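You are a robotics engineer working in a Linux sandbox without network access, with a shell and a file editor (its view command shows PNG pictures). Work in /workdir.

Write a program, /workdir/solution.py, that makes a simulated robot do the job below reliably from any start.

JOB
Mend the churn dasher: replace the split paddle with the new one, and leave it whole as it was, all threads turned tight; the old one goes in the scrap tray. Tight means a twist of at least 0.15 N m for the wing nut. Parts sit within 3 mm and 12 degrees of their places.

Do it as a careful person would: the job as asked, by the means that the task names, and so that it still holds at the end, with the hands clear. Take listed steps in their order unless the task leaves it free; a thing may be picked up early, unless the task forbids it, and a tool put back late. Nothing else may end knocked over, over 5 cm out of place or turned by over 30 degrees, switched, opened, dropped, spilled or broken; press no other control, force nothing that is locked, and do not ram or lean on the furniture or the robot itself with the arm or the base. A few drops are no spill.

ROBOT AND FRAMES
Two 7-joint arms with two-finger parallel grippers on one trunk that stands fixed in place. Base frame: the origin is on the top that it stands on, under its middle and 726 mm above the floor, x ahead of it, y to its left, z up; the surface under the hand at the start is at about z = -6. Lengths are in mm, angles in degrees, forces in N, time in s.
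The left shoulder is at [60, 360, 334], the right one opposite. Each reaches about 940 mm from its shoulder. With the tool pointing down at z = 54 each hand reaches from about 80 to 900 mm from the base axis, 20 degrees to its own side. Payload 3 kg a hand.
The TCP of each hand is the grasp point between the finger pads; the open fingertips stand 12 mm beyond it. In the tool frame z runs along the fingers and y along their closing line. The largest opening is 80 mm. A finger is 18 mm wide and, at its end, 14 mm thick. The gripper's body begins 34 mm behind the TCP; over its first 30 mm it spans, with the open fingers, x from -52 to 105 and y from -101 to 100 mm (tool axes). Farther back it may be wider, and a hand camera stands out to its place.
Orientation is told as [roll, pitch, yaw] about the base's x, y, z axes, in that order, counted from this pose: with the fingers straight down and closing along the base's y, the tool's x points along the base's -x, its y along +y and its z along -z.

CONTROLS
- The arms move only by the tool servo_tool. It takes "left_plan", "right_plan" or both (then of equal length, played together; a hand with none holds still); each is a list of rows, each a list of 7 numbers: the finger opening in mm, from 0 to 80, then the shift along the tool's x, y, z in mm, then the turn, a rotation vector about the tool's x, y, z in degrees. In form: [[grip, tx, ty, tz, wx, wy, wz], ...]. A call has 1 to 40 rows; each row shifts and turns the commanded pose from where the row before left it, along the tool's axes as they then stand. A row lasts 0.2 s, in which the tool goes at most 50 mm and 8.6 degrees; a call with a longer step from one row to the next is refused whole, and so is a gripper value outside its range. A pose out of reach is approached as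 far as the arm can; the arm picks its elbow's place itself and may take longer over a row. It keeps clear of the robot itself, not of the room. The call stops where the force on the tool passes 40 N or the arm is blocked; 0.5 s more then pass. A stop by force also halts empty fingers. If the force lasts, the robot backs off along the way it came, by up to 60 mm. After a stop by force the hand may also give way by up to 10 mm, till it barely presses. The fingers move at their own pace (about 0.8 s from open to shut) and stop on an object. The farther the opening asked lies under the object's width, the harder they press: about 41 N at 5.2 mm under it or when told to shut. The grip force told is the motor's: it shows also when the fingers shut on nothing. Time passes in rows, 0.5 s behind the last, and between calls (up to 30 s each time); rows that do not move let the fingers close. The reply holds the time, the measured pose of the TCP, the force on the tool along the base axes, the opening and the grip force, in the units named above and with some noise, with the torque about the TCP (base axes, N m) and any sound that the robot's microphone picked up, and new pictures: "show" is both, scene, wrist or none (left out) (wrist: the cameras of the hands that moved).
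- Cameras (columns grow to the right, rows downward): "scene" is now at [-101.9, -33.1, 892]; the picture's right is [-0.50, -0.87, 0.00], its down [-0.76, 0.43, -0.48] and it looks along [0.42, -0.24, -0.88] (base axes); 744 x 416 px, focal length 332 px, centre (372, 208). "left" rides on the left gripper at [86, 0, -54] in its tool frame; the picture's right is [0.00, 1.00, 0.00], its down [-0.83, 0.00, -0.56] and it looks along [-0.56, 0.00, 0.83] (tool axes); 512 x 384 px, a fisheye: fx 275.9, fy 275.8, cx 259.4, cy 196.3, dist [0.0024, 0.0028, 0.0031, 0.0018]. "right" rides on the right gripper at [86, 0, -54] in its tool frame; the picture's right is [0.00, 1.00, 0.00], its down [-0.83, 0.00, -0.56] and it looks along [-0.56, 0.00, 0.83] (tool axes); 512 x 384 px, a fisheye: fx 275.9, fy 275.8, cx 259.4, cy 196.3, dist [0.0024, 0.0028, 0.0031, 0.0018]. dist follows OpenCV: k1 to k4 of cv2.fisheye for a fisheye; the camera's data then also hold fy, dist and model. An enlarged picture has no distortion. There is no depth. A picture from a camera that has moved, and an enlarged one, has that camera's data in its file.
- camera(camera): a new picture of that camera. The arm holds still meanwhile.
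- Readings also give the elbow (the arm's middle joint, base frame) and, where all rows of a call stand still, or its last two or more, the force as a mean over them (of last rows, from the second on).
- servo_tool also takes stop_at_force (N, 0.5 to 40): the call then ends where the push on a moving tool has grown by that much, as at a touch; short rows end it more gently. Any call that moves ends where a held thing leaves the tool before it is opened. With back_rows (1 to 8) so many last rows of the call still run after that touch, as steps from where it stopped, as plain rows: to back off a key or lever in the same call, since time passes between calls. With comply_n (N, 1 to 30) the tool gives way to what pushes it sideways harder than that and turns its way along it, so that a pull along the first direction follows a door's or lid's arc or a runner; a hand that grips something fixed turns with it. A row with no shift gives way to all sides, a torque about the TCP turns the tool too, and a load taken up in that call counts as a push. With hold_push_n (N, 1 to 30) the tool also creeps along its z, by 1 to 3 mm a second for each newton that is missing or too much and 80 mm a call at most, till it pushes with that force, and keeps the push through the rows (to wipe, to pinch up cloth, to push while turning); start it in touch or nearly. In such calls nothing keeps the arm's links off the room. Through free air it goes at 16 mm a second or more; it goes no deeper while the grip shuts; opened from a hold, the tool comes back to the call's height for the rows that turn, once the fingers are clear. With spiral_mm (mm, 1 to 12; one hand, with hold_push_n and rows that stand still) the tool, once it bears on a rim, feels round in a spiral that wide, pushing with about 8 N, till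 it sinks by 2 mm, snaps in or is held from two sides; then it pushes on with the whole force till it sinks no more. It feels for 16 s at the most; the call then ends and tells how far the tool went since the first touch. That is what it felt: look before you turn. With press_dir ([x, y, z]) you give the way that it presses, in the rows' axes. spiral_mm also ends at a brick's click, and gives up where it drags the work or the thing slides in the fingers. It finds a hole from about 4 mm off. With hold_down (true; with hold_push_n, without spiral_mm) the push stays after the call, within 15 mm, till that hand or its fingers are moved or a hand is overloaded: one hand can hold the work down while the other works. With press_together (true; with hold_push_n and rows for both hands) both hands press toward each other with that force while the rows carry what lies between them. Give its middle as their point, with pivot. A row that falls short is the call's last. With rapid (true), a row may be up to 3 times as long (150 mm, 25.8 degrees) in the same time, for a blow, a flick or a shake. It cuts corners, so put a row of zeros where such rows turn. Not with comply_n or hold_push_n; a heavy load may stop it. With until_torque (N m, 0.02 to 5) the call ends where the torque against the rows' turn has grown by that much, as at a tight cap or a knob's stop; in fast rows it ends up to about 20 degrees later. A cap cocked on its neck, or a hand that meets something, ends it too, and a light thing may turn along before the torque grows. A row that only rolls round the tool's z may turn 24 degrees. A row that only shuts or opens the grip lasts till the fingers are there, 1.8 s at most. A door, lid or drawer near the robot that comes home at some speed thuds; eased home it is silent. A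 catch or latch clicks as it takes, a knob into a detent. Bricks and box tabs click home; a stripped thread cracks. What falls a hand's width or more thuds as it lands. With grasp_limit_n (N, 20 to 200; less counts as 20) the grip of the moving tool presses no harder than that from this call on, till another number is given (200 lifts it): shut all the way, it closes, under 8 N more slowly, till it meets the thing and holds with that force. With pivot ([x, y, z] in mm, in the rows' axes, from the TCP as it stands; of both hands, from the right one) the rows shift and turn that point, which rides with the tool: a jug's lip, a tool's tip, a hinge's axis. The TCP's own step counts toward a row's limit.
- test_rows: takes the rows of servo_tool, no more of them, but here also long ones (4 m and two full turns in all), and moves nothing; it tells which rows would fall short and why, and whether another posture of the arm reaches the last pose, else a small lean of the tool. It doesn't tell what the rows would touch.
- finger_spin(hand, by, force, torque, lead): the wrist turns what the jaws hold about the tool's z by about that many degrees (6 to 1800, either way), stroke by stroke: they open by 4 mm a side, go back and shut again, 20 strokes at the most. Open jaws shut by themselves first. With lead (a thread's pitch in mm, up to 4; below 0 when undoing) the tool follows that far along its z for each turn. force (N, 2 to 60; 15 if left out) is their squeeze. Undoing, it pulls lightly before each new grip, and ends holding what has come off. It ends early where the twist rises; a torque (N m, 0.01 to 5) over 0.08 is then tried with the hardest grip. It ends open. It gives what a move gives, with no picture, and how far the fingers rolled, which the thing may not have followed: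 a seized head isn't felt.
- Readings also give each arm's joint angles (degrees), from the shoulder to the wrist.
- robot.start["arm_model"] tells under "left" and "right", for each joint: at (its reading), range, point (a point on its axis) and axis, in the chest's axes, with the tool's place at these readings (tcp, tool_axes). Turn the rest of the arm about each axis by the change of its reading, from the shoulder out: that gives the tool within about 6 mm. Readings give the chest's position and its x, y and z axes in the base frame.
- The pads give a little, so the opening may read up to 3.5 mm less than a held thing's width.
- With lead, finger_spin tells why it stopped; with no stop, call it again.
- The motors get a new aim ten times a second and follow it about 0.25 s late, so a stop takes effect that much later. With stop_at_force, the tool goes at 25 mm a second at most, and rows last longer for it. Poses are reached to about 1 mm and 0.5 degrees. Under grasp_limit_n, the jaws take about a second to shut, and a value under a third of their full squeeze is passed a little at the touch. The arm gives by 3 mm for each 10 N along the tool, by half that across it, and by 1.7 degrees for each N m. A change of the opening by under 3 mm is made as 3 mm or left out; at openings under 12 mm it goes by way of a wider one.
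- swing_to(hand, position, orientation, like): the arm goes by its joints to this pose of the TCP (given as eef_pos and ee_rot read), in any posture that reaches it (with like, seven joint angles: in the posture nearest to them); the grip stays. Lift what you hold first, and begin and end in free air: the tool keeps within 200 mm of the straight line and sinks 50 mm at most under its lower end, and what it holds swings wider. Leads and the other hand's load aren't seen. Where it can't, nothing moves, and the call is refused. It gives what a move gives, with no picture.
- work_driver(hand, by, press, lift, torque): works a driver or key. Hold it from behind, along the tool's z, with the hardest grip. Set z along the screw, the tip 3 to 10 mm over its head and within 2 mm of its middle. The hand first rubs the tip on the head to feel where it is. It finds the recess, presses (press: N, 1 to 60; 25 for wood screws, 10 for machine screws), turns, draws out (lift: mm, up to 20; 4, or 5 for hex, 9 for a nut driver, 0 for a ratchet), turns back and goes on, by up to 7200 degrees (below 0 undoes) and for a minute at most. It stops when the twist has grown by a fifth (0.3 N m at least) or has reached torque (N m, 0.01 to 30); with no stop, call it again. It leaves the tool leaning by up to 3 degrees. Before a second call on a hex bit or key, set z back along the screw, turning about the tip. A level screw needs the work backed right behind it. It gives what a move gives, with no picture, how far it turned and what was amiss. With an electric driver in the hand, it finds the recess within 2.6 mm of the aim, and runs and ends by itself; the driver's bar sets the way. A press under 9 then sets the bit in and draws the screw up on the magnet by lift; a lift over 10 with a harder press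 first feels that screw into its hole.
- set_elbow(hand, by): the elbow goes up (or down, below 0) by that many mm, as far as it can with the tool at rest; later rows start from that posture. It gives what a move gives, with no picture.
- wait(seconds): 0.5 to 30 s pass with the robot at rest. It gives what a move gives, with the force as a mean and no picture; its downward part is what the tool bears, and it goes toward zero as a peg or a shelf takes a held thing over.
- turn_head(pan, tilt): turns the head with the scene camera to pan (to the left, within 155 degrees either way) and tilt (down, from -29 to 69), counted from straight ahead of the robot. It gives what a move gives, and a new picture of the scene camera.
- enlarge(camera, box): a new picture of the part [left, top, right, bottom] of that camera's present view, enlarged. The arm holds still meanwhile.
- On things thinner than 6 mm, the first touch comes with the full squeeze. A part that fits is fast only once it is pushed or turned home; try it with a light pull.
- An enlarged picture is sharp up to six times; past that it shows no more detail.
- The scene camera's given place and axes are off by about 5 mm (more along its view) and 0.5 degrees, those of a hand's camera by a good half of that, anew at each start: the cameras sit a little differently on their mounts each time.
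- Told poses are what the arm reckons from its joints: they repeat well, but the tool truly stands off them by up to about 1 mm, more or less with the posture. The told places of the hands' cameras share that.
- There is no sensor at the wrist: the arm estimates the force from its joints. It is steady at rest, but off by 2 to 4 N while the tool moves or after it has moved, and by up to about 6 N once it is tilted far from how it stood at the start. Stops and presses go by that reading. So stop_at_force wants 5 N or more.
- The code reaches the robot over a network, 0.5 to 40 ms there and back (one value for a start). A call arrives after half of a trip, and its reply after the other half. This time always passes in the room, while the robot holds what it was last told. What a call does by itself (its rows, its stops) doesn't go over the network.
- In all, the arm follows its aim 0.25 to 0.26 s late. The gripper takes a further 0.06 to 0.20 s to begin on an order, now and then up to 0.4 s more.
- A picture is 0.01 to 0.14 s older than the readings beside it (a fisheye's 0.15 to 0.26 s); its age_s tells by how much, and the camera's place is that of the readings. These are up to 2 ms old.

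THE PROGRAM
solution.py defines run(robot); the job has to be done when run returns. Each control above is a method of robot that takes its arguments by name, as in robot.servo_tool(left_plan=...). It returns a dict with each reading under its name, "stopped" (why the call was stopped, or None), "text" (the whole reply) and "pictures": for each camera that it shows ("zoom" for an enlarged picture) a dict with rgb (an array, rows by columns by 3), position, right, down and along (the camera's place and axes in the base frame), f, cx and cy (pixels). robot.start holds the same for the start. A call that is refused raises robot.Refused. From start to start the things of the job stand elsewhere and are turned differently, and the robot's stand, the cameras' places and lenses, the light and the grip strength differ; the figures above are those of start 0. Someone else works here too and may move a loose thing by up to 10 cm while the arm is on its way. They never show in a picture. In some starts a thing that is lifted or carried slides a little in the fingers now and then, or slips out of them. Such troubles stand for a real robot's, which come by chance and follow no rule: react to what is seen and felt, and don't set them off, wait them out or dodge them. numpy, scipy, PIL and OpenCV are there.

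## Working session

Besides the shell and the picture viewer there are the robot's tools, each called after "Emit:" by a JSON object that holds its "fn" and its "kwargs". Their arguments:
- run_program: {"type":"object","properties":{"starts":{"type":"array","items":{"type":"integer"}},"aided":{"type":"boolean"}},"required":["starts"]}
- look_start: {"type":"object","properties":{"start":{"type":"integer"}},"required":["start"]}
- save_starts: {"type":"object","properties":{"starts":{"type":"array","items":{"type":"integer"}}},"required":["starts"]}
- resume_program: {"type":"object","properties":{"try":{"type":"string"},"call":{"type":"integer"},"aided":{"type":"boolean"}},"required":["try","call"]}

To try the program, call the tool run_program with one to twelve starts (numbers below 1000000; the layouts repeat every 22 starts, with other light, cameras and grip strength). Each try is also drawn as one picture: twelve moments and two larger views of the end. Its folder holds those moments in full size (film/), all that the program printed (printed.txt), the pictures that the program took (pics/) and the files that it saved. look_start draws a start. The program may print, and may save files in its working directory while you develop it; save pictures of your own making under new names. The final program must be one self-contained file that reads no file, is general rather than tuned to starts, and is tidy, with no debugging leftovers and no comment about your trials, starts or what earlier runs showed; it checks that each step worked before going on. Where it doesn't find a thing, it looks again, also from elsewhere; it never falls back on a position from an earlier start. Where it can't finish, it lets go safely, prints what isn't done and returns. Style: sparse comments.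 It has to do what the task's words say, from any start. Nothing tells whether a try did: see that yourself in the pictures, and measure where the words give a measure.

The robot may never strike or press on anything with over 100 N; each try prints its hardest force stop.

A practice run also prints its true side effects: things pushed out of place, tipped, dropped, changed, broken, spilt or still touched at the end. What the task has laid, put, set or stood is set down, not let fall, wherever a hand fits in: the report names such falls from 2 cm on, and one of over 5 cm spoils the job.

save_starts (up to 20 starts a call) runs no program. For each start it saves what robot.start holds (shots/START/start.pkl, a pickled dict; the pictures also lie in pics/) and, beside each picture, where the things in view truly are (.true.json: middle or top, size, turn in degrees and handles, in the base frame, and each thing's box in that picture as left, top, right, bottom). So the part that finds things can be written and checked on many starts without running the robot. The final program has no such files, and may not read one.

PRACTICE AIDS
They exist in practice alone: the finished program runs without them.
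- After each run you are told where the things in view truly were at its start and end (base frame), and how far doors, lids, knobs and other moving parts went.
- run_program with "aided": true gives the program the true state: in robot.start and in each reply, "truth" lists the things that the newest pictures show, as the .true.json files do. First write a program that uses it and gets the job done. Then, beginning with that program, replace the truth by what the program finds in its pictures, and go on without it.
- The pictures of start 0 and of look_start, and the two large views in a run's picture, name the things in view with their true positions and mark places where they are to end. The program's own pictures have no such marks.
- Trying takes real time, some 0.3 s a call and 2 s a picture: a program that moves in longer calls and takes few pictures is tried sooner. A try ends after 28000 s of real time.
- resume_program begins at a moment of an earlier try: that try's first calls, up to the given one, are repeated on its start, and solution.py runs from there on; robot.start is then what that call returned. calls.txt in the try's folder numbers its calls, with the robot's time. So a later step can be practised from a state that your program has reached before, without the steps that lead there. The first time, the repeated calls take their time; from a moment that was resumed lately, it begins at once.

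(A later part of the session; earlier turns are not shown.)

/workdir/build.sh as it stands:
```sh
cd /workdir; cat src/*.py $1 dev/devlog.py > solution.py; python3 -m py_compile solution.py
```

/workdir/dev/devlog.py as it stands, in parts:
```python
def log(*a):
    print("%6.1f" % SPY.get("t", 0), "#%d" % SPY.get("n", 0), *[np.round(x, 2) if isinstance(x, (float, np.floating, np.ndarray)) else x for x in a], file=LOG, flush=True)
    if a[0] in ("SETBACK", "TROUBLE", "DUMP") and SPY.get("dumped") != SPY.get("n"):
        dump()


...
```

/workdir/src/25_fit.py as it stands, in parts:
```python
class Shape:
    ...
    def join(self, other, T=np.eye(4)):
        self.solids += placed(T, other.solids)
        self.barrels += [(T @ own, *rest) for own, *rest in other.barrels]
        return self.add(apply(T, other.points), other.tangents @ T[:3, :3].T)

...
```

Emit:
{"fn": "run_program", "kwargs": {"starts": [11,140,122,21,107,28], "aided": true}}

```text
start 11: the program ran to its end; ended at 931 s after 700 calls; force stops 1, the hardest at 40 N; side effects: none; picture: runs/034_start11/film.png
truly, at the start (base frame, mm): paddle middle [91.0, 45.0, 14.0], turned -80.0 degrees; spacer middle [216.0, 132.0, 118.0], turned -88.0 degrees; paddle middle [216.0, 132.0, 143.0], turned 2.0 degrees; brass collar middle [216.0, 132.0, 165.0], turned -88.0 degrees; wing nut middle [216.0, 132.0, 179.0], turned -88.0 degrees; split paddle middle [216.0, 132.0, 94.0], turned -88.0 degrees; dash scrap top [369.0, -310.0, 0.0], turned -97.0 degrees; leaflet middle [602.0, -92.0, 128.0], turned -92.0 degrees
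truly, at the end (base frame, mm): paddle middle [216.0, 132.0, 94.0], turned -90.0 degrees; spacer middle [216.0, 132.0, 119.0], turned -94.0 degrees; paddle middle [216.0, 132.0, 143.0], turned -8.0 degrees; brass collar middle [216.0, 132.0, 165.0], turned -97.0 degrees; wing nut middle [216.0, 132.0, 179.0], turned 110.0 degrees; split paddle middle [369.0, -310.0, 18.0], turned -96.0 degrees; dash scrap top [369.0, -310.0, 0.0], turned -97.0 degrees
Trying again: the fingers missed the new paddle.
Trying again: the fingers missed the new paddle.
Trying again: the fingers missed the new paddle.
Trying again: the fingers missed the new paddle.
Trying again: the fingers missed the new paddle.
Trying again: the fingers missed the new paddle.
Trying again: the fingers missed the new paddle.
Trying again: the fingers missed the new paddle.
Trying again: the fingers missed the new paddle.
Trying again: the fingers missed the new paddle.
Trying again: the fingers missed the new paddle.
Trying again: the fingers missed the new paddle.
Trying again: the fingers missed the new paddle.
Trying again: the fingers missed the new paddle.
Trying again: the fingers missed the new paddle.
Trying again: the fingers missed the new paddle.
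Trying again: the fingers missed the new paddle.
Trying again: the fingers missed the new paddle.
The dasher is mended and the split paddle is in the scrap tray.

start 140: the program ran to its end; ended at 285 s after 224 calls; force stops 0; side effects: none; picture: runs/034_start140/film.png
truly, at the start (base frame, mm): paddle middle [363.0, 231.0, 15.0], turned -111.0 degrees; spacer middle [242.0, 414.0, 120.0], turned -88.0 degrees; paddle middle [242.0, 414.0, 145.0], turned 2.0 degrees; brass collar middle [242.0, 414.0, 167.0], turned -88.0 degrees; wing nut middle [242.0, 414.0, 181.0], turned -88.0 degrees; split paddle middle [242.0, 414.0, 95.0], turned -88.0 degrees; dash scrap top [216.0, -168.0, 1.0], turned -76.0 degrees; leaflet middle [560.0, 235.0, 130.0], turned -75.0 degrees
truly, at the end (base frame, mm): paddle middle [363.0, 231.0, 15.0], turned -111.0 degrees; spacer middle [242.0, 414.0, 120.0], turned -88.0 degrees; paddle middle [242.0, 414.0, 145.0], turned 2.0 degrees; brass collar middle [242.0, 414.0, 167.0], turned -88.0 degrees; wing nut middle [242.0, 414.0, 181.0], turned -88.0 degrees; split paddle middle [242.0, 414.0, 95.0], turned -88.0 degrees; dash scrap top [216.0, -168.0, 1.0], turned -76.0 degrees
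Trying again: the right arm fell short.
Trying again: the right arm fell short.
Trying again: the right arm fell short.
Trying again: the right arm fell short.
Trying again: the right arm fell short.
Trying again: the right arm fell short.
Trying again: the right arm fell short.
Trying again: the right arm fell short.
Trying again: the right arm fell short.
Trying again: the right arm fell short.
Trying again: the right arm fell short.
Trying again: the right arm fell short.
Trying again: the right arm fell short.
Trying again: the right arm fell short.
Trying again: the right arm fell short.
Trying again: the right arm fell short.
Trying again: the right arm fell short.
Trying again: the right arm fell short.
Trying again: the right arm fell short.
Trying again: the right arm fell short.
Trying again: the right arm fell short.
Trying again: the right arm fell short.
Trying again: the right arm fell short.
Trying again: the right arm fell short.
Trying again: the right arm fell short.
Trying again: the right arm fell short.
Stopped: the right arm fell short. Not done: put the split paddle in the scrap tray, fit the new paddle, tighten the wing nut, check the dasher.

start 122: the program ran to its end; ended at 723 s after 493 calls; force stops 0; side effects: none; picture: runs/034_start122/film.png
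truly, at the start (base frame, mm): paddle middle [346.0, 255.0, 9.0], turned 98.0 degrees; spacer middle [235.0, 298.0, 114.0], turned -96.0 degrees; paddle middle [235.0, 298.0, 139.0], turned -6.0 degrees; brass collar middle [235.0, 298.0, 161.0], turned -96.0 degrees; wing nut middle [235.0, 298.0, 175.0], turned -96.0 degrees; split paddle middle [235.0, 298.0, 89.0], turned -96.0 degrees; dash scrap top [183.0, -99.0, -5.0], turned -82.0 degrees; leaflet middle [625.0, 139.0, 124.0], turned -99.0 degrees
truly, at the end (base frame, mm): paddle middle [236.0, 298.0, 89.0], turned 82.0 degrees; spacer middle [235.0, 298.0, 114.0], turned -132.0 degrees; paddle middle [235.0, 298.0, 139.0], turned -15.0 degrees; brass collar middle [236.0, 298.0, 161.0], turned -74.0 degrees; wing nut middle [235.0, 298.0, 175.0], turned 125.0 degrees; split paddle middle [183.0, -100.0, 13.0], turned -82.0 degrees; dash scrap top [183.0, -99.0, -5.0], turned -82.0 degrees
The dasher is mended and the split paddle is in the scrap tray.

start 21: the program ran to its end; ended at 806 s after 562 calls; force stops 0; side effects: none; picture: runs/034_start21/film.png
truly, at the start (base frame, mm): paddle middle [107.0, 36.0, 14.0], turned -8.0 degrees; spacer middle [70.0, -153.0, 119.0], turned 88.0 degrees; paddle middle [70.0, -153.0, 144.0], turned 178.0 degrees; brass collar middle [70.0, -153.0, 166.0], turned 88.0 degrees; wing nut middle [70.0, -153.0, 180.0], turned 88.0 degrees; split paddle middle [70.0, -153.0, 94.0], turned 88.0 degrees; dash scrap top [216.0, 279.0, 0.0], turned 85.0 degrees
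truly, at the end (base frame, mm): paddle middle [71.0, -153.0, 94.0], turned 85.0 degrees; spacer middle [70.0, -153.0, 119.0], turned 84.0 degrees; paddle middle [70.0, -153.0, 144.0], turned 167.0 degrees; brass collar middle [71.0, -154.0, 166.0], turned 73.0 degrees; wing nut middle [70.0, -153.0, 180.0], turned 159.0 degrees; split paddle middle [216.0, 280.0, 18.0], turned -59.0 degrees; dash scrap top [216.0, 278.0, 0.0], turned 85.0 degrees
The dasher is mended and the split paddle is in the scrap tray.

start 107: the program ran to its end; ended at 784 s after 525 calls; force stops 0; side effects: none; picture: runs/034_start107/film.png
truly, at the start (base frame, mm): paddle middle [89.0, 19.0, 17.0], turned 107.0 degrees; spacer middle [271.0, 268.0, 122.0], turned -93.0 degrees; paddle middle [271.0, 268.0, 147.0], turned -3.0 degrees; brass collar middle [271.0, 268.0, 169.0], turned -93.0 degrees; wing nut middle [271.0, 268.0, 183.0], turned -93.0 degrees; split paddle middle [271.0, 268.0, 97.0], turned -93.0 degrees; dash scrap top [264.0, -321.0, 3.0], turned -128.0 degrees; leaflet middle [602.0, 129.0, 132.0], turned -96.0 degrees
truly, at the end (base frame, mm): paddle middle [271.0, 268.0, 97.0], turned 84.0 degrees; spacer middle [271.0, 267.0, 122.0], turned -62.0 degrees; paddle middle [271.0, 268.0, 147.0], turned -14.0 degrees; brass collar middle [271.0, 267.0, 169.0], turned -103.0 degrees; wing nut middle [271.0, 268.0, 182.0], turned -33.0 degrees; split paddle middle [275.0, -306.0, 21.0], turned 55.0 degrees; dash scrap top [264.0, -321.0, 3.0], turned -128.0 degrees
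Trying again: the wing nut missed the shaft.
The dasher is mended and the split paddle is in the scrap tray.

start 28: the program ran to its end; ended at 702 s after 478 calls; force stops 0; side effects: none; picture: runs/034_start28/film.png
truly, at the start (base frame, mm): paddle middle [570.0, 290.0, 10.0], turned 160.0 degrees; spacer middle [753.0, 395.0, 115.0], turned -135.0 degrees; paddle middle [753.0, 395.0, 139.0], turned -45.0 degrees; brass collar middle [753.0, 395.0, 161.0], turned -135.0 degrees; wing nut middle [753.0, 395.0, 175.0], turned -135.0 degrees; split paddle middle [753.0, 395.0, 90.0], turned -135.0 degrees; dash scrap top [467.0, 50.0, -4.0], turned -118.0 degrees; scrap tray middle [467.0, 50.0, 9.0], turned -118.0 degrees; leaflet middle [828.0, 64.0, 124.0], turned -121.0 degrees
truly, at the end (base frame, mm): paddle middle [753.0, 395.0, 90.0], turned -138.0 degrees; spacer middle [753.0, 396.0, 115.0], turned 158.0 degrees; paddle middle [753.0, 395.0, 140.0], turned -55.0 degrees; brass collar middle [753.0, 395.0, 161.0], turned -161.0 degrees; wing nut middle [753.0, 395.0, 175.0], turned 174.0 degrees; split paddle middle [468.0, 50.0, 14.0], turned -118.0 degrees; dash scrap top [467.0, 50.0, -4.0], turned -118.0 degrees
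Trying again: the wing nut slipped out of the fingers.
The dasher is mended and the split paddle is in the scrap tray.
```

```bash
cd /workdir; for d in runs/03[0-4]_*; do if grep -q twist $d/log.txt 2>/dev/null; then echo "$d $(grep ' twist' $d/log.txt | awk '{printf "%s/%s ", $4,$5}') | first: $(grep truth $d/log.txt | sed -n 4p | grep -o 'paddle \[[^]]* 1[34][0-9].0\] [-0-9.]*' | awk '{print $NF}') last: $(grep truth $d/log.txt | tail -4 | grep -o 'paddle \[[^]]* 1[34][0-9].0\] [-0-9.]*' | awk '{printf "%s ", $NF}')"; fi; done; tail -45 runs/034_start21/log.txt | cut -c1-330
```

```text
runs/030_start1 0.49/0.55  | first: -38.0 last: -38.0 -38.0 -38.0 -38.0 
runs/030_start3 0.38/0.43  | first: 49.0 last: 49.0 49.0 49.0 48.0 
runs/031_start10 0.35/0.37  | first: -43.0 last: -44.0 -44.0 -44.0 -44.0 
runs/031_start2 0.13/0.26 0.16/0.31  | first: 51.0 last: 52.0 52.0 43.0 42.0 
runs/031_start4 0.36/0.36  | first: -38.0 last: -38.0 -38.0 -38.0 -38.0 
runs/031_start5 0.3/0.29 0.12/0.22 0.3/0.3 0.43/0.44  | first: -4.0 last: -12.0 -12.0 -13.0 -14.0 
runs/031_start8 0.32/0.33  | first: 47.0 last: 47.0 47.0 47.0 46.0 
runs/031_start9 0.31/0.31  | first: -7.0 last: -7.0 -7.0 -7.0 -15.0 
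runs/032_start18 0.32/0.21 0.35/0.23 0.41/0.28  | first: 50.0 last: 49.0 49.0 49.0 40.0 
runs/034_start107 0.23/0.22 0.21/0.24 0.34/0.27 0.34/0.38  | first: -3.0 last: -2.0 -2.0 -2.0 -14.0 
runs/034_start11 0.52/0.12 0.51/0.17 0.38/0.17 0.53/0.24 0.52/0.25 0.6/0.29  | first: 2.0 last: 2.0 2.0 2.0 -8.0 
runs/034_start122 0.11/0.19 0.2/0.13 0.23/0.34  | first: -6.0 last: -6.0 -6.0 -6.0 -15.0 
runs/034_start21 0.19/0.17 0.31/0.21 0.28/0.22 0.28/0.26 0.36/0.3  | first: 178.0 last: 177.0 177.0 177.0 167.0 
runs/034_start28 0.24/0.23 0.31/0.21 0.32/0.24 0.19/0.3  | first: -45.0 last: -45.0 -45.0 -45.0 -55.0 
 626.7 #433 swing left [  6.49  50.14  88.71 128.72 -57.48  65.52 -61.  ] 2.14 11.32 [  6.7  48.   88.  128.8 -55.8  64.2 -61.7]
 627.7 #435    truth paddle [71.0, -153.0, 94.0] 88.0; spacer [70.0, -153.0, 119.0] 90.0; paddle [70.0, -153.0, 144.0] 177.0; brass c [71.0, -153.0, 166.0] 89.0; wing nu [70.0, -153.0, 185.0] 52.0; split p [216.0, 280.0, 18.0] -59.0; dash sc None 85.0;
 627.7 #435 shaft 0.4 [  71.27 -153.42   -3.62] 86.37 3
 627.7 #435 tip 0.0 [0. 0. 0.]
 627.7 #435 nut 0.69 [ -0.06   0.11 178.7 ] -127.72
 631.5 #438 at nut 5.2 [0.33 0.72 0.22]
 632.6 #439 gripped 15.4 [-0.07  0.42  0.32]
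 638.2 #442 at nut 4.78 [0.03 0.22 0.44]
 639.3 #443 gripped 15.2 [-0.47  0.22  0.44]
 645.8 #447 at nut 4.28 [-0.77  0.02  0.14]
 646.9 #448 gripped 15.4 [-0.57 -0.08  0.14]
 653.8 #451 at nut 3.78 [0.13 0.02 0.14]
 654.9 #452 gripped 15.4 [-0.57  0.02  0.14]
 663.2 #457 at nut 3.28 [-0.27  0.02 -0.36]
 664.3 #458 gripped 15.4 [-0.57  0.12 -0.36]
 669.7 #461 at nut 2.78 [-0.17 -0.18 -0.16]
 670.8 #462 gripped 15.2 [-0.57 -0.38  0.44]
 676.1 #465 at nut 2.28 [0.03 0.12 0.94]
 677.3 #466 gripped 15.4 [-0.47  0.12  0.24]
 684.1 #469 at nut 1.78 [-0.27  0.02  0.84]
 685.3 #470 gripped 15.2 [-0.57  0.12  0.74]
 691.3 #474 at nut 1.28 [-0.17  0.12  0.24]
 692.5 #475 gripped 15.1 [-0.37  0.32  0.24]
 701.4 #478 at nut 0.78 [ 0.33 -0.38  0.74]
 702.7 #479 gripped 14.4 [-0.67 -0.48  0.74]
 712.8 #483 at nut 0.28 [-0.07  0.02  0.04]
 714.1 #484 gripped 14.4 [-0.47  0.12 -0.06]
 724.4 #488 at nut 0.0 [-0.67 -0.18  0.22]
 725.5 #489 gripped 14.4 [-0.67 -0.18  0.22]
 730.7 #490 STOP servo_tool stopped in row 17 (left hand): the torque grew by the amount asked; the commanded pose is now the measured one
 742.6 #502 twist 0.19 0.17
 755.6 #515 twist 0.31 0.21
 768.7 #528 twist 0.28 0.22
 781.7 #541 twist 0.28 0.26
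 794.7 #554 twist 0.36 0.3
 798.4 #558    truth paddle [71.0, -153.0, 94.0] 85.0; spacer [70.0, -153.0, 119.0] 84.0; paddle [70.0, -153.0, 144.0] 167.0; brass c [71.0, -154.0, 166.0] 73.0; wing nu [70.0, -153.0, 180.0] 159.0; split p [216.0, 280.0, 18.0] -59.0; dash sc None 85.0;
 798.4 #558 shaft 0.26 [  71.25 -153.67   -3.5 ] 84.61 3
 798.4 #558 tip 0.0 [0. 0. 0.]
 798.4 #558 nut 0.62 [ -0.39   0.09 173.13] 157.47
 798.4 #558 final rise -0.37
 800.0 #559 swing left [   1.46   56.82   97.5   130.74  -55.27   73.35 -105.37] 0.58 3.12 [   1.5   57.4   97.6  130.8  -55.8   73.7 -104.9]
 801.7 #560 swing left [  8.98  32.88  65.   103.83 -36.85  85.57 -70.25] 1.6 5.84 [ 10.   31.8  63.4 103.8 -35.6  85.1 -70.9]
 804.1 #561 swing left [ 16.49   8.94  32.5   76.91 -18.42  97.78 -35.12] 0.4 2.09 [ 16.3   9.2  32.9  76.8 -18.7  98.  -34.9]
 806.4 #562 swing left [ 24. -15.   0.  50.   0. 110.   0.] 1.4 2.11 [ 22.6 -14.9   0.7  50.1   0.7 109.9  -0.2]
 806.4 #562 cpu 56.04
```

```bash
cd /workdir; sed -n 487,492p runs/034_start21/calls.txt | cut -c1-200; cat > dev/e21.py <<'E'
def run(robot):
    H='left'
    def rows(r,**k): return robot.servo_tool(**{H+'_plan':r},**k)
    def mom(n=4): return np.mean([np.r_[(r:=robot.wait(seconds=0.5))[H+'_moment'][2],r[H+'_force'][2]] for _ in range(n)],0)
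    def tr():
        r=robot.camera(camera=H)
        return r[H+'_ee_rot'][2] if H+'_ee_rot' in r else None,' '.join('%s %d'%(t['name'][:4],t['yaw']) for t in r['truth'] if t.get('centre',[0,0,0])[2]>60 and t['name']!='leaflet')
    rows([[0,0,0,0,0,0,7.]]*8)
    base=mom()
    for k in range(34):
        r=rows([[0,0,0,0,0,0,2.5]]*2); m=mom()-base
        log(k,r[H+'_ee_rot'][2],m,*tr(),r[H+'_grip_width'])
        if m[0]>0.9: break
    rows([[30,0,0,0,0,0,0.]]); log('open',mom()-base,*tr()); robot.wait(seconds=20); log('later',*tr())
    rows([[0,0,0,0,0,0,0.]])
    for k in range(16):
        r=rows([[0,0,0,0,0,0,-2.5]]*2); m=mom()-base
        log(k,r[H+'_ee_rot'][2],m,*tr(),r[H+'_grip_width'])
E
sh build.sh dev/e21.py
```

```text
487 724.4 s servo_tool
488 725.5 s servo_tool
489 730.7 s servo_tool
490 731.6 s servo_tool
491 732.6 s wait
492 733.6 s wait
```

Emit:
{"fn": "resume_program", "kwargs": {"try": "034_start21", "call": 489, "aided": true}}

```text
start 21: the program ran to its end; ended at 1016 s after 314 calls; force stops 1, the hardest at 41 N; side effects: dash nut is still touched; picture: runs/035_start21/film.png
truly, at the start (base frame, mm): paddle middle [107.0, 36.0, 14.0], turned -8.0 degrees; spacer middle [70.0, -153.0, 119.0], turned 88.0 degrees; paddle middle [70.0, -153.0, 144.0], turned 178.0 degrees; brass collar middle [70.0, -153.0, 166.0], turned 88.0 degrees; wing nut middle [70.0, -153.0, 180.0], turned 88.0 degrees; split paddle middle [70.0, -153.0, 94.0], turned 88.0 degrees; dash scrap top [216.0, 279.0, 0.0], turned 85.0 degrees
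truly, at the end (base frame, mm): paddle middle [71.0, -153.0, 94.0], turned 88.0 degrees; spacer middle [71.0, -153.0, 119.0], turned 90.0 degrees; paddle middle [70.0, -153.0, 144.0], turned 179.0 degrees; brass collar middle [70.0, -153.0, 166.0], turned 89.0 degrees; wing nut middle [70.0, -153.0, 180.0], turned 68.0 degrees; split paddle middle [216.0, 279.0, 18.0], turned -59.0 degrees; dash scrap top [216.0, 278.0, 0.0], turned 85.0 degrees; leaflet middle [-186.0, -10.0, 129.0], turned 84.0 degrees
```

```bash
cd /workdir; cat $(ls -d runs/035*)/log.txt | cut -c1-200
```

```text
 741.2 #11 0 20.3 [ 0.02 -1.4 ] None padd 87 spac 89 padd 176 bras 86 wing 45 14.4
 747.0 #17 1 15.2 [-0.02 -0.25] None padd 87 spac 89 padd 175 bras 85 wing 42 14.6
 751.9 #23 2 14.0 [-0.08 -0.22] None padd 87 spac 88 padd 175 bras 85 wing 42 14.6
 756.9 #29 3 13.8 [-0.05 -1.25] None padd 87 spac 88 padd 174 bras 84 wing 41 14.5
 761.8 #35 4 13.6 [-0.04 -1.4 ] None padd 87 spac 87 padd 173 bras 82 wing 39 14.5
 766.8 #41 5 13.2 [-0.05 -1.52] None padd 87 spac 87 padd 172 bras 80 wing 37 14.5
 771.8 #47 6 13.0 [-0.14 -2.58] None padd 87 spac 87 padd 171 bras 80 wing 36 14.4
 776.7 #53 7 12.7 [-0.16 -3.12] None padd 86 spac 86 padd 171 bras 78 wing 35 14.4
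 777.8 #54 STOP servo_tool stopped in row 2 (left hand): the force on the tool passed its limit at 41 N (the readings are from after the stop); the commanded pose is now the measured one
 781.9 #59 8 12.4 [-0.22 -0.52] None padd 86 spac 86 padd 171 bras 78 wing 35 14.4
 787.0 #65 9 12.5 [-0.2  -0.65] None padd 87 spac 87 padd 171 bras 78 wing 35 14.4
 792.1 #71 10 12.5 [-0.19 -0.6 ] None padd 87 spac 87 padd 171 bras 78 wing 35 14.4
 797.2 #77 11 12.5 [-0.19 -0.6 ] None padd 87 spac 87 padd 171 bras 79 wing 35 14.4
 802.3 #83 12 12.5 [-0.19 -0.62] None padd 87 spac 87 padd 171 bras 79 wing 35 14.4
 807.4 #89 13 12.5 [-0.19 -0.77] None padd 87 spac 87 padd 171 bras 79 wing 35 14.4
 812.5 #95 14 12.5 [-0.19 -0.62] None padd 87 spac 87 padd 171 bras 79 wing 35 14.4
 817.7 #101 15 12.5 [-0.19 -0.67] None padd 87 spac 87 padd 171 bras 79 wing 35 14.4
 822.8 #107 16 12.5 [-0.18 -0.77] None padd 87 spac 87 padd 171 bras 79 wing 35 14.4
 827.9 #113 17 12.5 [-0.19 -0.73] None padd 87 spac 87 padd 171 bras 79 wing 35 14.4
 833.0 #119 18 12.5 [-0.19 -0.75] None padd 87 spac 87 padd 171 bras 79 wing 35 14.4
 838.1 #125 19 12.5 [-0.19 -0.73] None padd 87 spac 87 padd 171 bras 79 wing 35 14.4
 843.2 #131 20 12.5 [-0.18 -0.77] None padd 87 spac 87 padd 171 bras 79 wing 35 14.4
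 848.4 #137 21 12.5 [-0.18 -0.75] None padd 87 spac 87 padd 171 bras 79 wing 35 14.4
 853.5 #143 22 12.5 [-0.17 -0.83] None padd 87 spac 87 padd 171 bras 79 wing 35 14.4
 858.6 #149 23 12.5 [-0.18 -0.8 ] None padd 87 spac 87 padd 171 bras 79 wing 35 14.4
 863.7 #155 24 12.5 [-0.18 -0.75] None padd 87 spac 87 padd 172 bras 79 wing 35 14.4
 868.8 #161 25 12.5 [-0.18 -0.82] None padd 87 spac 87 padd 172 bras 79 wing 35 14.4
 873.9 #167 26 12.5 [-0.18 -0.53] None padd 87 spac 87 padd 172 bras 79 wing 35 14.4
 879.1 #173 27 12.5 [-0.19 -0.83] None padd 87 spac 87 padd 172 bras 79 wing 35 14.4
 884.2 #179 28 12.5 [-0.19 -0.65] None padd 87 spac 87 padd 172 bras 79 wing 35 14.4
 889.3 #185 29 12.5 [-0.19 -0.75] None padd 87 spac 87 padd 172 bras 79 wing 35 14.4
 894.4 #191 30 12.5 [-0.18 -0.88] None padd 87 spac 87 padd 172 bras 79 wing 35 14.4
 899.5 #197 31 12.5 [-0.18 -0.77] None padd 87 spac 87 padd 172 bras 79 wing 35 14.4
 904.6 #203 32 12.5 [-0.18 -0.85] None padd 87 spac 87 padd 172 bras 79 wing 35 14.4
 909.7 #209 33 12.5 [-0.18 -0.8 ] None padd 87 spac 87 padd 172 bras 79 wing 35 14.4
 914.8 #215 open [-0.19 -0.95] None padd 87 spac 87 padd 172 bras 79 wing 35
 935.4 #217 later None padd 87 spac 87 padd 172 bras 79 wing 35
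 941.4 #224 0 17.2 [-0.16 -0.1 ] None padd 87 spac 87 padd 172 bras 80 wing 36 14.5
 946.4 #230 1 22.1 [-0.14  0.12] None padd 87 spac 88 padd 173 bras 81 wing 38 14.8
 951.3 #236 2 27.3 [-0.03 -1.25] None padd 87 spac 88 padd 174 bras 82 wing 39 15.0
 956.3 #242 3 32.4 [-0.03 -1.15] None padd 87 spac 88 padd 174 bras 82 wing 39 15.2
 961.2 #248 4 37.4 [-0.11  0.08] None padd 87 spac 88 padd 174 bras 83 wing 40 15.4
 966.2 #254 5 42.2 [-0.04  0.  ] None padd 87 spac 88 padd 175 bras 83 wing 41 15.4
 971.2 #260 6 47.5 [-0.12 -0.92] None padd 87 spac 89 padd 175 bras 84 wing 41 15.4
 976.1 #266 7 52.6 [-0.02 -0.1 ] None padd 87 spac 89 padd 175 bras 84 wing 41 15.0
 981.1 #272 8 57.5 [-0.01  0.18] None padd 87 spac 89 padd 175 bras 84 wing 41 14.6
 986.0 #278 9 62.5 [-0.08  0.57] None padd 87 spac 89 padd 175 bras 84 wing 41 14.5
 991.0 #284 10 67.3 [-0.1  -0.35] None padd 88 spac 89 padd 176 bras 85 wing 43 14.5
 996.0 #290 11 72.4 [-0.12  0.2 ] None padd 88 spac 89 padd 176 bras 86 wing 48 14.5
1000.9 #296 12 77.5 [-0.15 -0.98] None padd 88 spac 90 padd 177 bras 87 wing 53 14.5
1005.9 #302 13 82.5 [-0.08 -0.55] None padd 88 spac 90 padd 178 bras 88 wing 58 14.5
1010.8 #308 14 87.7 [-0.16 -0.75] None padd 88 spac 90 padd 178 bras 89 wing 63 14.5
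1015.8 #314 15 92.3 [-0.15  0.07] None padd 88 spac 90 padd 179 bras 89 wing 68 14.5
1015.8 #314 cpu 2.01
```

```bash
cd /workdir; grep -n "gripped\|STOP\|twist" runs/034_start28/log.txt | tail -9 | cut -c1-100; cat > dev/e21.py <<'E'
def run(robot):
    H='left'
    def rows(r,**k): return robot.servo_tool(**{H+'_plan':r},**k)
    def mom(n=4): return np.mean([np.r_[(r:=robot.wait(seconds=0.5))[H+'_moment'][2],r[H+'_force'][2]] for _ in range(n)],0)
    def tr():
        r=robot.camera(camera=H)
        return [int(t['yaw']) for t in r['truth'] if t.get('centre',[0,0,0])[2]>60 and t['name']!='leaflet']
    c0=tr()[3]; done=0; fine=False
    for k in range(70):
        step=5 if fine else 15
        if done+step>181:
            rows([[50,0,0,0,0,0,0.]]); log('open',mom(),tr()); rows([[50,0,0,0,0,0,-22.5]]*8); rows([[0,0,0,0,0,0,0.]]); done-=180
        r=rows([[0,0,0,0,0,0,step/2]]*2); done+=step; m=mom(4 if fine else 1); t=tr(); fine=fine or abs(t[3]-c0)>1
        log(k,r[H+'_ee_rot'][2],r[H+'_moment'][2],m,t,r[H+'_grip_width'])
        if m[0]>0.9: break
    rows([[30,0,0,0,0,0,0.]]); log('open',mom(),tr()); robot.wait(seconds=20); log('later',tr())
    rows([[0,0,0,0,0,0,0.]])
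    for k in range(min(24,int(done/5)+8)):
        r=rows([[0,0,0,0,0,0,-2.5]]*2)
        log(k,r[H+'_ee_rot'][2],r[H+'_moment'][2],mom(),tr(),r[H+'_grip_width'])
E
sh build.sh dev/e21.py
```

```text
283: 604.8 #407 gripped 15.2 [0.31 0.25 1.17]
285: 616.6 #412 gripped 15.2 [ 0.41  0.15 -0.53]
287: 627.9 #416 gripped 15.2 [-0.29  0.35 -0.52]
289: 640.9 #420 gripped 14.9 [-0.09 -0.05 -0.12]
290: 643.1 #421 STOP servo_tool stopped in row 5 (left hand): the torque grew by the amount asked; t
291: 655.0 #433 twist 0.24 0.23
292: 668.5 #446 twist 0.31 0.21
293: 681.7 #459 twist 0.32 0.24
294: 695.2 #472 twist 0.19 0.3
```

Emit:
{"fn": "resume_program", "kwargs": {"try": "034_start28", "call": 415, "aided": true}}

```text
start 28: the program ran to its end; ended at 985 s after 405 calls; force stops 0; side effects: dash nut is still touched; picture: runs/036_start28/film.png
truly, at the start (base frame, mm): paddle middle [570.0, 290.0, 10.0], turned 160.0 degrees; spacer middle [753.0, 395.0, 115.0], turned -135.0 degrees; paddle middle [753.0, 395.0, 139.0], turned -45.0 degrees; brass collar middle [753.0, 395.0, 161.0], turned -135.0 degrees; wing nut middle [753.0, 395.0, 175.0], turned -135.0 degrees; split paddle middle [753.0, 395.0, 90.0], turned -135.0 degrees; dash scrap top [467.0, 50.0, -4.0], turned -118.0 degrees; scrap tray middle [467.0, 50.0, 9.0], turned -118.0 degrees; leaflet middle [828.0, 64.0, 124.0], turned -121.0 degrees
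truly, at the end (base frame, mm): paddle middle [753.0, 395.0, 90.0], turned -129.0 degrees; spacer middle [753.0, 396.0, 115.0], turned 180.0 degrees; paddle middle [753.0, 395.0, 139.0], turned -31.0 degrees; brass collar middle [753.0, 395.0, 161.0], turned -169.0 degrees; wing nut middle [753.0, 395.0, 175.0], turned 118.0 degrees; split paddle middle [468.0, 50.0, 14.0], turned -118.0 degrees; dash scrap top [467.0, 50.0, -4.0], turned -118.0 degrees; leaflet middle [828.0, 64.0, 124.0], turned -121.0 degrees
```

```bash
cd /workdir; sed -n 413,418p runs/034_start28/calls.txt;  cat $(ls -d runs/036*)/log.txt | cut -c1-200
```

```text
413 622.3 s servo_tool
414 623.8 s servo_tool
415 625.9 s servo_tool
416 627.9 s servo_tool
417 635.2 s servo_tool
418 636.3 s servo_tool
 627.9 #4 0 -4.1 -0.05 [-0.05 -0.5 ] [-135, 165, -45, -145, 17] 22.1
 629.8 #7 1 -18.9 0.09 [ 0.1 -1.4] [-135, 165, -45, -145, 3] 14.2
 632.5 #10 2 -34.0 -0.01 [ 0.  -0.7] [-135, 165, -45, -145, -12] 14.2
 634.5 #13 3 -48.8 0.12 [ 0.12 -4.1 ] [-135, 165, -45, -145, -27] 14.2
 636.4 #16 4 -63.8 0.1 [ 0.06 -3.  ] [-135, 165, -45, -145, -42] 14.2
 638.4 #19 5 -79.1 0.11 [ 0.11 -3.6 ] [-135, 165, -45, -145, -57] 14.2
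 640.3 #22 6 -93.9 0.05 [ 0.04 -4.1 ] [-135, 165, -45, -145, -72] 14.2
 642.3 #25 7 -108.9 0.05 [ 0.01 -3.8 ] [-135, 165, -45, -145, -87] 14.2
 644.2 #28 8 -123.7 0.17 [ 0.1 -5. ] [-135, 165, -46, -146, -101] 14.2
 646.2 #31 9 -138.7 0.33 [ 0.26 -3.8 ] [-135, 164, -46, -146, -115] 14.5
 648.2 #34 10 -153.5 0.5 [ 0.35 -4.6 ] [-135, 164, -47, -147, -128] 14.5
 653.2 #40 11 -158.6 0.26 [ 0.2  -4.08] [-136, 164, -47, -148, -131] 14.5
 658.1 #46 12 -163.5 0.38 [ 0.29 -4.18] [-136, 163, -48, -149, -134] 14.9
 663.1 #52 13 -168.5 0.24 [ 0.09 -3.7 ] [-136, 163, -49, -151, -139] 14.9
 669.0 #58 open [0.18 0.27] [-136, 163, -49, -151, -139]
 678.5 #66 14 6.4 0.25 [ 0.12 -0.1 ] [-136, 162, -50, -152, -144] 14.9
 683.5 #72 15 1.5 0.17 [ 0.04 -0.75] [-136, 162, -50, -153, -148] 14.9
 688.5 #78 16 -3.4 0.19 [ 0.06 -0.45] [-137, 161, -52, -155, -153] 14.9
 693.4 #84 17 -8.1 0.18 [ 0.06 -1.02] [-137, 161, -53, -157, -158] 14.9
 698.4 #90 18 -13.1 0.38 [ 0.23 -1.38] [-137, 160, -54, -159, -163] 14.9
 703.4 #96 19 -18.2 0.54 [ 0.34 -0.65] [-137, 159, -54, -160, -168] 14.9
 708.3 #102 20 -23.2 0.46 [ 0.31 -0.8 ] [-138, 159, -55, -162, -172] 14.9
 713.3 #108 21 -28.0 0.59 [0.5  0.57] [-138, 158, -56, -164, -177] 15.2
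 718.3 #114 22 -32.9 0.76 [ 0.61 -0.15] [-138, 158, -56, -166, 178] 15.2
 723.2 #120 23 -37.8 0.63 [0.43 0.45] [-138, 158, -57, -167, 174] 15.2
 728.2 #126 24 -42.7 0.67 [0.44 0.2 ] [-138, 157, -58, -169, 169] 15.2
 733.2 #132 25 -47.6 0.76 [0.53 0.5 ] [-139, 157, -58, -171, 164] 15.2
 738.1 #138 26 -52.7 0.84 [ 0.58 -0.25] [-139, 157, -58, -173, 159] 15.5
 743.1 #144 27 -57.6 0.98 [0.66 1.88] [-139, 156, -59, -175, 154] 15.5
 748.1 #150 28 -62.3 0.95 [0.66 1.4 ] [-139, 156, -59, -176, 150] 15.5
 753.1 #156 29 -67.2 1.08 [0.72 1.12] [-139, 156, -60, -178, 145] 15.5
 758.0 #162 30 -72.2 0.97 [0.59 0.12] [-139, 155, -60, -180, 140] 15.8
 763.6 #168 31 -77.6 0.78 [ 0.68 -1.45] [-139, 155, -60, 179, 137] 16.5
 768.5 #174 32 -82.2 1.12 [ 0.8  -1.25] [-139, 155, -61, 177, 133] 17.2
 774.3 #180 33 -87.6 0.75 [ 0.68 -1.23] [-139, 155, -61, 175, 129] 17.5
 779.3 #186 34 -92.0 1.15 [ 0.73 -1.45] [-140, 155, -61, 173, 125] 18.2
 784.8 #192 35 -97.2 0.91 [ 0.75 -0.25] [-139, 155, -61, 172, 121] 18.5
 789.7 #198 36 -101.8 1.26 [ 0.85 -1.2 ] [-140, 154, -61, 170, 117] 19.1
 795.2 #204 37 -107.4 0.94 [ 0.8 -1.4] [-140, 154, -61, 168, 112] 19.5
 800.2 #210 38 -111.7 1.22 [ 0.76 -1.12] [-140, 154, -62, 167, 108] 20.1
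 805.7 #216 39 -117.4 1.05 [ 0.84 -1.6 ] [-140, 154, -62, 165, 104] 20.5
 810.7 #222 40 -121.6 1.2 [ 0.76 -2.02] [-140, 154, -62, 164, 100] 20.8
 816.2 #228 41 -127.1 0.99 [ 0.78 -1.42] [-140, 154, -62, 162, 96] 21.4
 821.1 #234 42 -131.4 1.42 [ 0.88 -0.68] [-140, 154, -62, 161, 91] 21.8
 826.1 #240 43 -136.2 1.39 [ 0.84 -1.32] [-140, 154, -62, 159, 87] 21.8
 831.6 #246 44 -141.9 1.13 [ 0.83 -0.57] [-140, 154, -62, 158, 82] 22.1
 836.7 #252 45 -146.4 1.27 [ 0.91 -0.35] [-140, 154, -62, 156, 78] 22.4
 841.7 #258 open [ 0.   -0.12] [-140, 154, -62, 157, 78]
 862.2 #260 later [-140, 154, -62, 157, 78]
 868.8 #267 0 -142.9 0.6 [ 0.69 -0.15] [-139, 156, -60, 158, 78] 19.5
 874.3 #273 1 -137.8 0.49 [0.6 1.1] [-139, 157, -59, 159, 77] 16.5
 879.8 #279 2 -133.7 0.16 [0.21 1.52] [-138, 158, -57, 159, 77] 14.9
 885.3 #285 3 -128.9 0.22 [0.26 0.45] [-138, 159, -56, 160, 77] 14.5
 890.2 #291 4 -124.0 -0.05 [0.05 0.95] [-137, 160, -55, 161, 78] 14.5
 895.2 #297 5 -119.4 -0.03 [0.08 0.95] [-137, 161, -54, 163, 80] 14.5
 900.2 #303 6 -114.1 -0.19 [-0.05  1.  ] [-136, 162, -53, 164, 81] 14.9
 905.1 #309 7 -109.2 0.08 [ 0.14 -0.38] [-136, 162, -52, 164, 82] 14.9
 910.1 #315 8 -104.0 -0.05 [0.01 0.7 ] [-136, 163, -52, 165, 82] 15.2
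 915.1 #321 9 -99.0 -0.02 [0.02 1.27] [-136, 163, -52, 165, 82] 15.2
 920.0 #327 10 -93.9 0.01 [0.13 0.77] [-136, 163, -51, 165, 82] 15.2
 925.0 #333 11 -88.9 0.19 [0.31 0.8 ] [-136, 163, -51, 165, 82] 14.9
 930.0 #339 12 -83.8 0.25 [0.32 1.05] [-136, 163, -51, 165, 82] 14.9
 935.0 #345 13 -78.8 0.18 [ 0.25 -0.2 ] [-136, 163, -51, 165, 82] 14.5
 939.9 #351 14 -74.2 -0.02 [ 0.08 -0.6 ] [-136, 163, -51, 165, 82] 14.5
 944.9 #357 15 -69.5 -0.04 [ 0.06 -0.45] [-135, 164, -51, 166, 83] 14.5
 949.8 #363 16 -64.5 -0.26 [-0.05  0.15] [-135, 165, -49, 168, 85] 14.9
 954.8 #369 17 -60.0 -0.43 [-0.04 -1.42] [-134, 167, -46, 171, 90] 15.2
 959.8 #375 18 -55.1 -0.44 [-0.01 -2.22] [-133, 170, -43, 175, 95] 15.2
 964.8 #381 19 -50.0 -0.31 [ 0.1  -2.08] [-131, 173, -40, 179, 100] 15.2
 969.8 #387 20 -45.0 -0.47 [-0.09 -0.7 ] [-130, 175, -37, -178, 104] 15.5
 974.8 #393 21 -40.3 -0.45 [-0.01  0.32] [-129, 177, -35, -175, 109] 15.2
 979.7 #399 22 -35.2 -0.5 [-0.04  0.57] [-129, 179, -33, -172, 114] 15.5
 984.7 #405 23 -30.5 -0.57 [-0.19 -1.23] [-129, 180, -31, -169, 118] 15.5
 984.7 #405 cpu 2.28
```

```bash
cd /workdir; grep -v truth runs/034_start11/log.txt | awk '/plan new paddle/{f=1} f' | cut -c1-170 | grep -v "swing \|sight" | head -24; echo ...; grep -v truth runs/034_start11/log.txt | grep -B12 -A12 "STOP" | head -50 | cut -c1-200
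```

```text
 306.6 #199 plan new paddle 14.52 right [40. -0. 39.] -1.0 [216.11 132.34  75.66]
 318.5 #210 gripped 31.9 [ 0.76 -0.31  2.41]
 321.9 #211 SETBACK the fingers missed the new paddle
 321.9 #211 plan new paddle 14.98 right [40. -0. 39.] -1.0 [216.11 132.34  75.66]
 332.2 #222 gripped 31.9 [0.22 0.16 2.87]
 335.6 #223 SETBACK the fingers missed the new paddle
 335.6 #223 plan new paddle 16.47 right [40. -0. 39.] -1.0 [216.11 132.34  75.66]
 345.9 #234 gripped 31.9 [0.14 0.54 2.67]
 349.3 #235 SETBACK the fingers missed the new paddle
 349.3 #235 plan new paddle 16.87 right [40. -0. 39.] -1.0 [216.11 132.34  75.66]
 358.6 #245 gripped 31.9 [ 0.2  -0.13  2.99]
 361.9 #246 SETBACK the fingers missed the new paddle
 361.9 #246 plan new paddle 18.55 right [40. -0. 39.] -1.0 [216.11 132.34  75.66]
 372.1 #257 gripped 31.9 [0.12 0.73 2.96]
 375.5 #258 SETBACK the fingers missed the new paddle
 375.5 #258 plan new paddle 18.95 right [40. -0. 39.] -1.0 [216.11 132.34  75.66]
 385.2 #268 gripped 31.9 [0.21 0.27 2.54]
 388.5 #269 SETBACK the fingers missed the new paddle
 388.5 #269 plan new paddle 18.58 right [40. -0. 39.] -1.0 [216.11 132.34  75.66]
 398.9 #280 gripped 31.9 [0.14 0.11 2.71]
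 402.3 #281 SETBACK the fingers missed the new paddle
 402.3 #281 plan new paddle 18.91 right [40. -0. 39.] -1.0 [216.11 132.34  75.66]
 412.1 #291 gripped 31.9 [-0.37  0.55  2.47]
 415.4 #292 SETBACK the fingers missed the new paddle
...
 415.4 #292 SETBACK the fingers missed the new paddle
 415.4 #292 plan new paddle 18.64 right [40. -0. 39.] -1.0 [216.11 132.34  75.66]
 416.9 #293 swing right [  4.01  38.83  77.49 142.54 -56.81  46.2   25.75] 2.03 11.29 [  4.4  36.8  77.  142.9 -55.1  44.5  24.7]
 418.0 #294 swing right [  1.81  54.78  78.71 141.44 -73.69  56.58  35.  ] 2.78 15.21 [  2.5  52.   77.8 141.5 -71.7  54.3  34. ]
 419.8 #297 sight new paddle 0.97 [-0.1  -0.05  0.2 ] -0.01
 421.8 #300 sight new paddle 0.95 [-0.21  0.01 -0.09] 0.03
 425.7 #303 gripped 31.9 [0.45 0.3  2.96]
 429.1 #304 SETBACK the fingers missed the new paddle
 429.1 #304 plan new paddle 18.89 right [40. -0. 39.] -1.0 [216.11 132.34  75.66]
 430.8 #305 swing right [ 12.46  29.12  67.65 144.17 -51.24  35.25  23.  ] 2.04 7.26 [ 13.4  27.9  66.8 144.3 -49.2  34.5  21.7]
 432.5 #308 sight new paddle 0.97 [0.15 0.05 0.34] 0.03
 434.6 #311 sight new paddle 0.94 [ 0.12 -0.37 -0.17] -0.04
 438.2 #314 STOP servo_tool stopped in row 4 (right hand): the force on the tool passed its limit at 40 N (the readings are from after the stop); the commanded pose is now the measured one
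 438.2 #314 gripped 31.9 [0.17 0.02 3.4 ]
 441.6 #315 SETBACK the fingers missed the new paddle
 441.6 #315 plan new paddle 18.4 right [40. -0. 39.] -1.0 [216.11 132.34  75.66]
 443.0 #316 swing right [  3.25  43.91  78.08 142.09 -61.77  49.74  28.38] 2.31 13.1 [  4.   41.6  77.4 142.2 -59.7  48.3  27. ]
 444.1 #317 swing right [  1.72  54.77  78.79 141.51 -73.67  56.61  35.  ] 2.97 16.3 [  2.4  51.8  77.9 141.7 -71.9  54.   34.2]
 445.8 #320 sight new paddle 0.97 [-0.17  0.43 -0.04] -0.01
 447.9 #323 sight new paddle 0.94 [ 0.17 -0.14 -0.4 ] 0.0
 451.6 #326 gripped 31.9 [0.67 0.83 3.75]
 454.9 #327 SETBACK the fingers missed the new paddle
 454.9 #327 plan new paddle 19.12 right [40. -0. 39.] -1.0 [216.11 132.34  75.66]
 456.6 #328 swing right [ 12.51  29.12  67.55 144.17 -51.26  35.21  23.  ] 1.56 7.53 [ 13.3  27.8  66.7 144.5 -49.7  34.   21.9]
 458.3 #331 sight new paddle 0.96 [0.04 0.02 0.63] -0.0
--
 788.7 #593 at nut 2.25 [-0.49 -0.05  0.47]
 790.0 #594 gripped 15.4 [-0.39 -0.45  0.77]
 797.6 #598 at nut 1.75 [ 0.41 -0.15  0.17]
 798.8 #599 gripped 15.4 [ 0.41 -0.45  0.17]
 806.9 #602 at nut 1.25 [-0.29  0.05  0.17]
 808.0 #603 gripped 15.1 [ 0.31 -0.15  0.67]
 817.7 #607 at nut 0.75 [-0.39 -0.75 -0.53]
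 818.8 #608 gripped 15.4 [-0.29 -0.35 -0.33]
 827.6 #611 at nut 0.25 [-0.19 -0.05  0.07]
 828.8 #612 gripped 15.4 [-0.19 -0.25 -0.03]
 838.6 #615 at nut 0.0 [-0.39 -0.05  0.62]
 839.7 #616 gripped 14.5 [-0.29 -0.35  0.52]
 844.2 #617 STOP servo_tool stopped in row 12 (right hand): the torque grew by the amount asked; the commanded pose is now the measured one
 856.3 #629 twist 0.52 0.12
 869.7 #642 twist 0.51 0.17
 883.0 #655 twist 0.38 0.17
 896.2 #668 twist 0.53 0.24
 909.3 #681 twist 0.52 0.25
 922.6 #694 twist 0.6 0.29
 926.3 #698 shaft 0.24 [216.1  133.02  -5.81] -85.52 3
 926.3 #698 tip 0.0 [0. 0. 0.]
 926.3 #698 nut 0.73 [  0.28  -0.19 173.13] -69.09
 926.3 #698 final rise -0.37
 928.9 #699 swing right [33.75 -4.85 14.5  91.35 -1.95 76.4  -1.25] 3.35 4.38 [30.4 -5.  17.6 91.5 -1.7 76.2 -1.3]
```

```bash
cd /workdir; grep -v truth runs/034_start140/log.txt | cut -c1-230 | sed -n 1,44p; grep -v truth runs/034_start107/log.txt | grep -B12 "SETBACK" | cut -c1-200
```

```text
  16.4 #7 survey 0.71 0.87 0.88 0.97 0.53 0.95
  19.7 #9 dasher [396.29 217.88   0.  ] 0.19
  19.7 #10 dasher [248.14 415.07   0.  ] 0.7
  28.4 #12 spot new paddle scene [384.28 270.2    0.  ] [0. 0. 1.] 0.23
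  28.4 #13 spot new paddle scene [ -4.54 791.68  46.  ] [-1.  0.  0.] 0.28
  28.4 #14 spot new paddle scene [-305.55 -402.39    9.9 ] [0. 1. 0.] 0.14
  28.4 #15 spot new paddle scene [-300.82 -321.53    9.9 ] [0. 1. 0.] 0.26
  28.4 #16 spot new paddle scene [ 841.9  -956.66    9.9 ] [0. 1. 0.] 0.11
  40.7 #18 spot new paddle scene [-17.15 789.47  46.  ] [-1.  0.  0.] 0.27
  40.7 #19 spot new paddle scene [424.64 313.9    0.  ] [0. 0. 1.] 0.28
  40.7 #20 spot new paddle scene [364.1  234.28   0.  ] [0. 0. 1.] 0.77
  49.6 #21 swing left [-16.28 -35.     0.    60.     0.   110.     0.  ] 0.58 2.38 [-15.7 -35.1  -0.3  60.2   0.  109.9   0.2]
  52.5 #24 calibrate right 0.86 [ 0.67 -2.75 -0.27]
  55.1 #25 swing right [ 41.67  16.52   5.35  52.83   3.96  92.69 -42.55] 0.35 1.46 [ 41.5  16.4   5.7  52.9   3.8  92.8 -42.4]
  56.9 #26 swing right [ 59.93  47.43  10.41  56.77   7.52  74.57 -85.  ] 2.19 3.51 [ 58.8  47.5  12.6  56.8   5.9  74.7 -84.1]
  57.9 #28 locate 0.73 [242.31 413.6   -2.93] -88.32
  59.3 #30 locate 0.73 [242.25 413.62  -3.  ] -88.31
  62.4 #31 swing left [ 17.64 -35.     0.    60.     0.   110.     0.  ] 0.3 1.09 [ 17.5 -34.9  -0.1  59.9   0.3 110.1  -0.1]
  64.3 #32 swing right [ 57.32  64.4   46.41  44.06 -37.32  83.86 -69.14] 0.64 3.0 [ 57.   64.   46.3  44.7 -36.9  83.6 -69.2]
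  65.6 #33 swing right [ 55.28  72.76  63.55  40.27 -58.88  87.2  -61.  ] 3.68 6.15 [ 55.7  71.4  60.   40.8 -55.2  86.  -61.4]
  66.7 #35 shaft 0.71 [241.94 413.97  -3.  ] -88.46 3
  66.7 #35 tip 0.0 [0. 0. 0.]
  66.7 #35 nut 0.78 [  0.11  -0.08 173.65] 90.82
  70.5 #38 SETBACK the right arm fell short
  72.0 #39 swing right [ 54.    77.33  75.59  39.28 -70.92  90.92 -29.  ] 5.32 9.27 [ 54.2  75.2  70.4  39.9 -65.6  89.2 -29.4]
  73.1 #41 shaft 0.67 [242.26 414.05  -2.94] -88.34 3
  73.1 #41 tip 0.0 [0. 0. 0.]
  73.1 #41 nut 0.7 [  0.    -0.   173.56] 92.83
  75.8 #44 SETBACK the right arm fell short
  78.3 #45 swing right [ 56.36  70.95  60.41  37.71 -52.74  89.27 -73.09] 3.44 8.94 [ 56.3  69.4  57.1  39.4 -49.3  87.7 -73.3]
  79.5 #46 swing right [ 56.46  71.04  58.28  40.16 -53.77  85.85 -93.  ] 2.08 4.31 [ 57.2  70.6  56.2  39.4 -51.8  85.7 -93.6]
  80.5 #48 shaft 0.71 [242.05 413.49  -2.87] -88.43 3
  80.5 #48 tip 0.0 [0. 0. 0.]
  80.5 #48 nut 0.74 [  0.09  -0.01 173.65] -87.7
  83.6 #51 SETBACK the right arm fell short
  86.1 #52 swing right [ 51.72  71.02  65.4   43.52 -67.18  76.67 -93.55] 4.08 6.97 [ 52.6  69.6  61.4  43.4 -63.1  75.5 -94.1]
  87.6 #53 swing right [ 54.51  74.47  68.32  40.11 -63.58  88.59 -61.  ] 4.42 7.18 [ 55.4  73.   63.9  39.8 -59.2  87.6 -61.6]
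  88.6 #55 shaft 0.71 [241.99 413.74  -2.76] -88.43 3
  88.6 #55 tip 0.0 [0. 0. 0.]
  88.6 #55 nut 0.77 [  0.13  -0.08 173.73] 90.88
  91.8 #58 SETBACK the right arm fell short
  93.2 #59 swing right [ 53.88  77.22  75.45  39.5  -70.74  90.85 -29.  ] 4.15 7.22 [ 54.7  75.8  71.3  38.9 -66.6  89.8 -29.6]
  94.2 #61 shaft 0.66 [241.96 413.88  -3.13] -88.33 3
  94.2 #61 tip 0.0 [0. 0. 0.]
 556.2 #366 sight wing nut 0.61 [ 0.59 -0.26  0.61] -0.1
 562.1 #370 gripped 15.2 [-0.66  0.48 -0.22]
 567.0 #372 swing right [  28.75   27.63   38.95  109.48  -22.14   50.95 -101.27] 0.37 1.24 [  28.5   27.6   39.2  109.5  -22.4   51.  -100.9]
 568.0 #373 swing right [ 33.78  35.15  44.44  98.3  -28.26  58.35 -89.  ] 0.35 1.48 [ 33.6  35.4  44.7  98.1 -28.6  58.7 -88.8]
 570.5 #376 shaft 0.64 [271.83 267.95   0.14] -92.82 3
 570.5 #376 tip 0.67 [-0.08 -0.16  0.16]
 571.8 #378 near/far 0.72 0.73
 571.8 #378 held wing nut 0.72 [ 0.54 -0.02  0.59] [ 0.   -0.15  2.31]
 573.4 #380 hover [-0.11  0.32  5.09]
 574.2 #381 hover [-0.51 -0.38  3.09]
 574.9 #382 hover [ 0.79 -0.38  1.89]
 576.5 #383 entered 1.41 [0.49 0.22 7.59] [ 0.2 -2.2 -0.3]
 577.9 #384 SETBACK the wing nut missed the shaft
```

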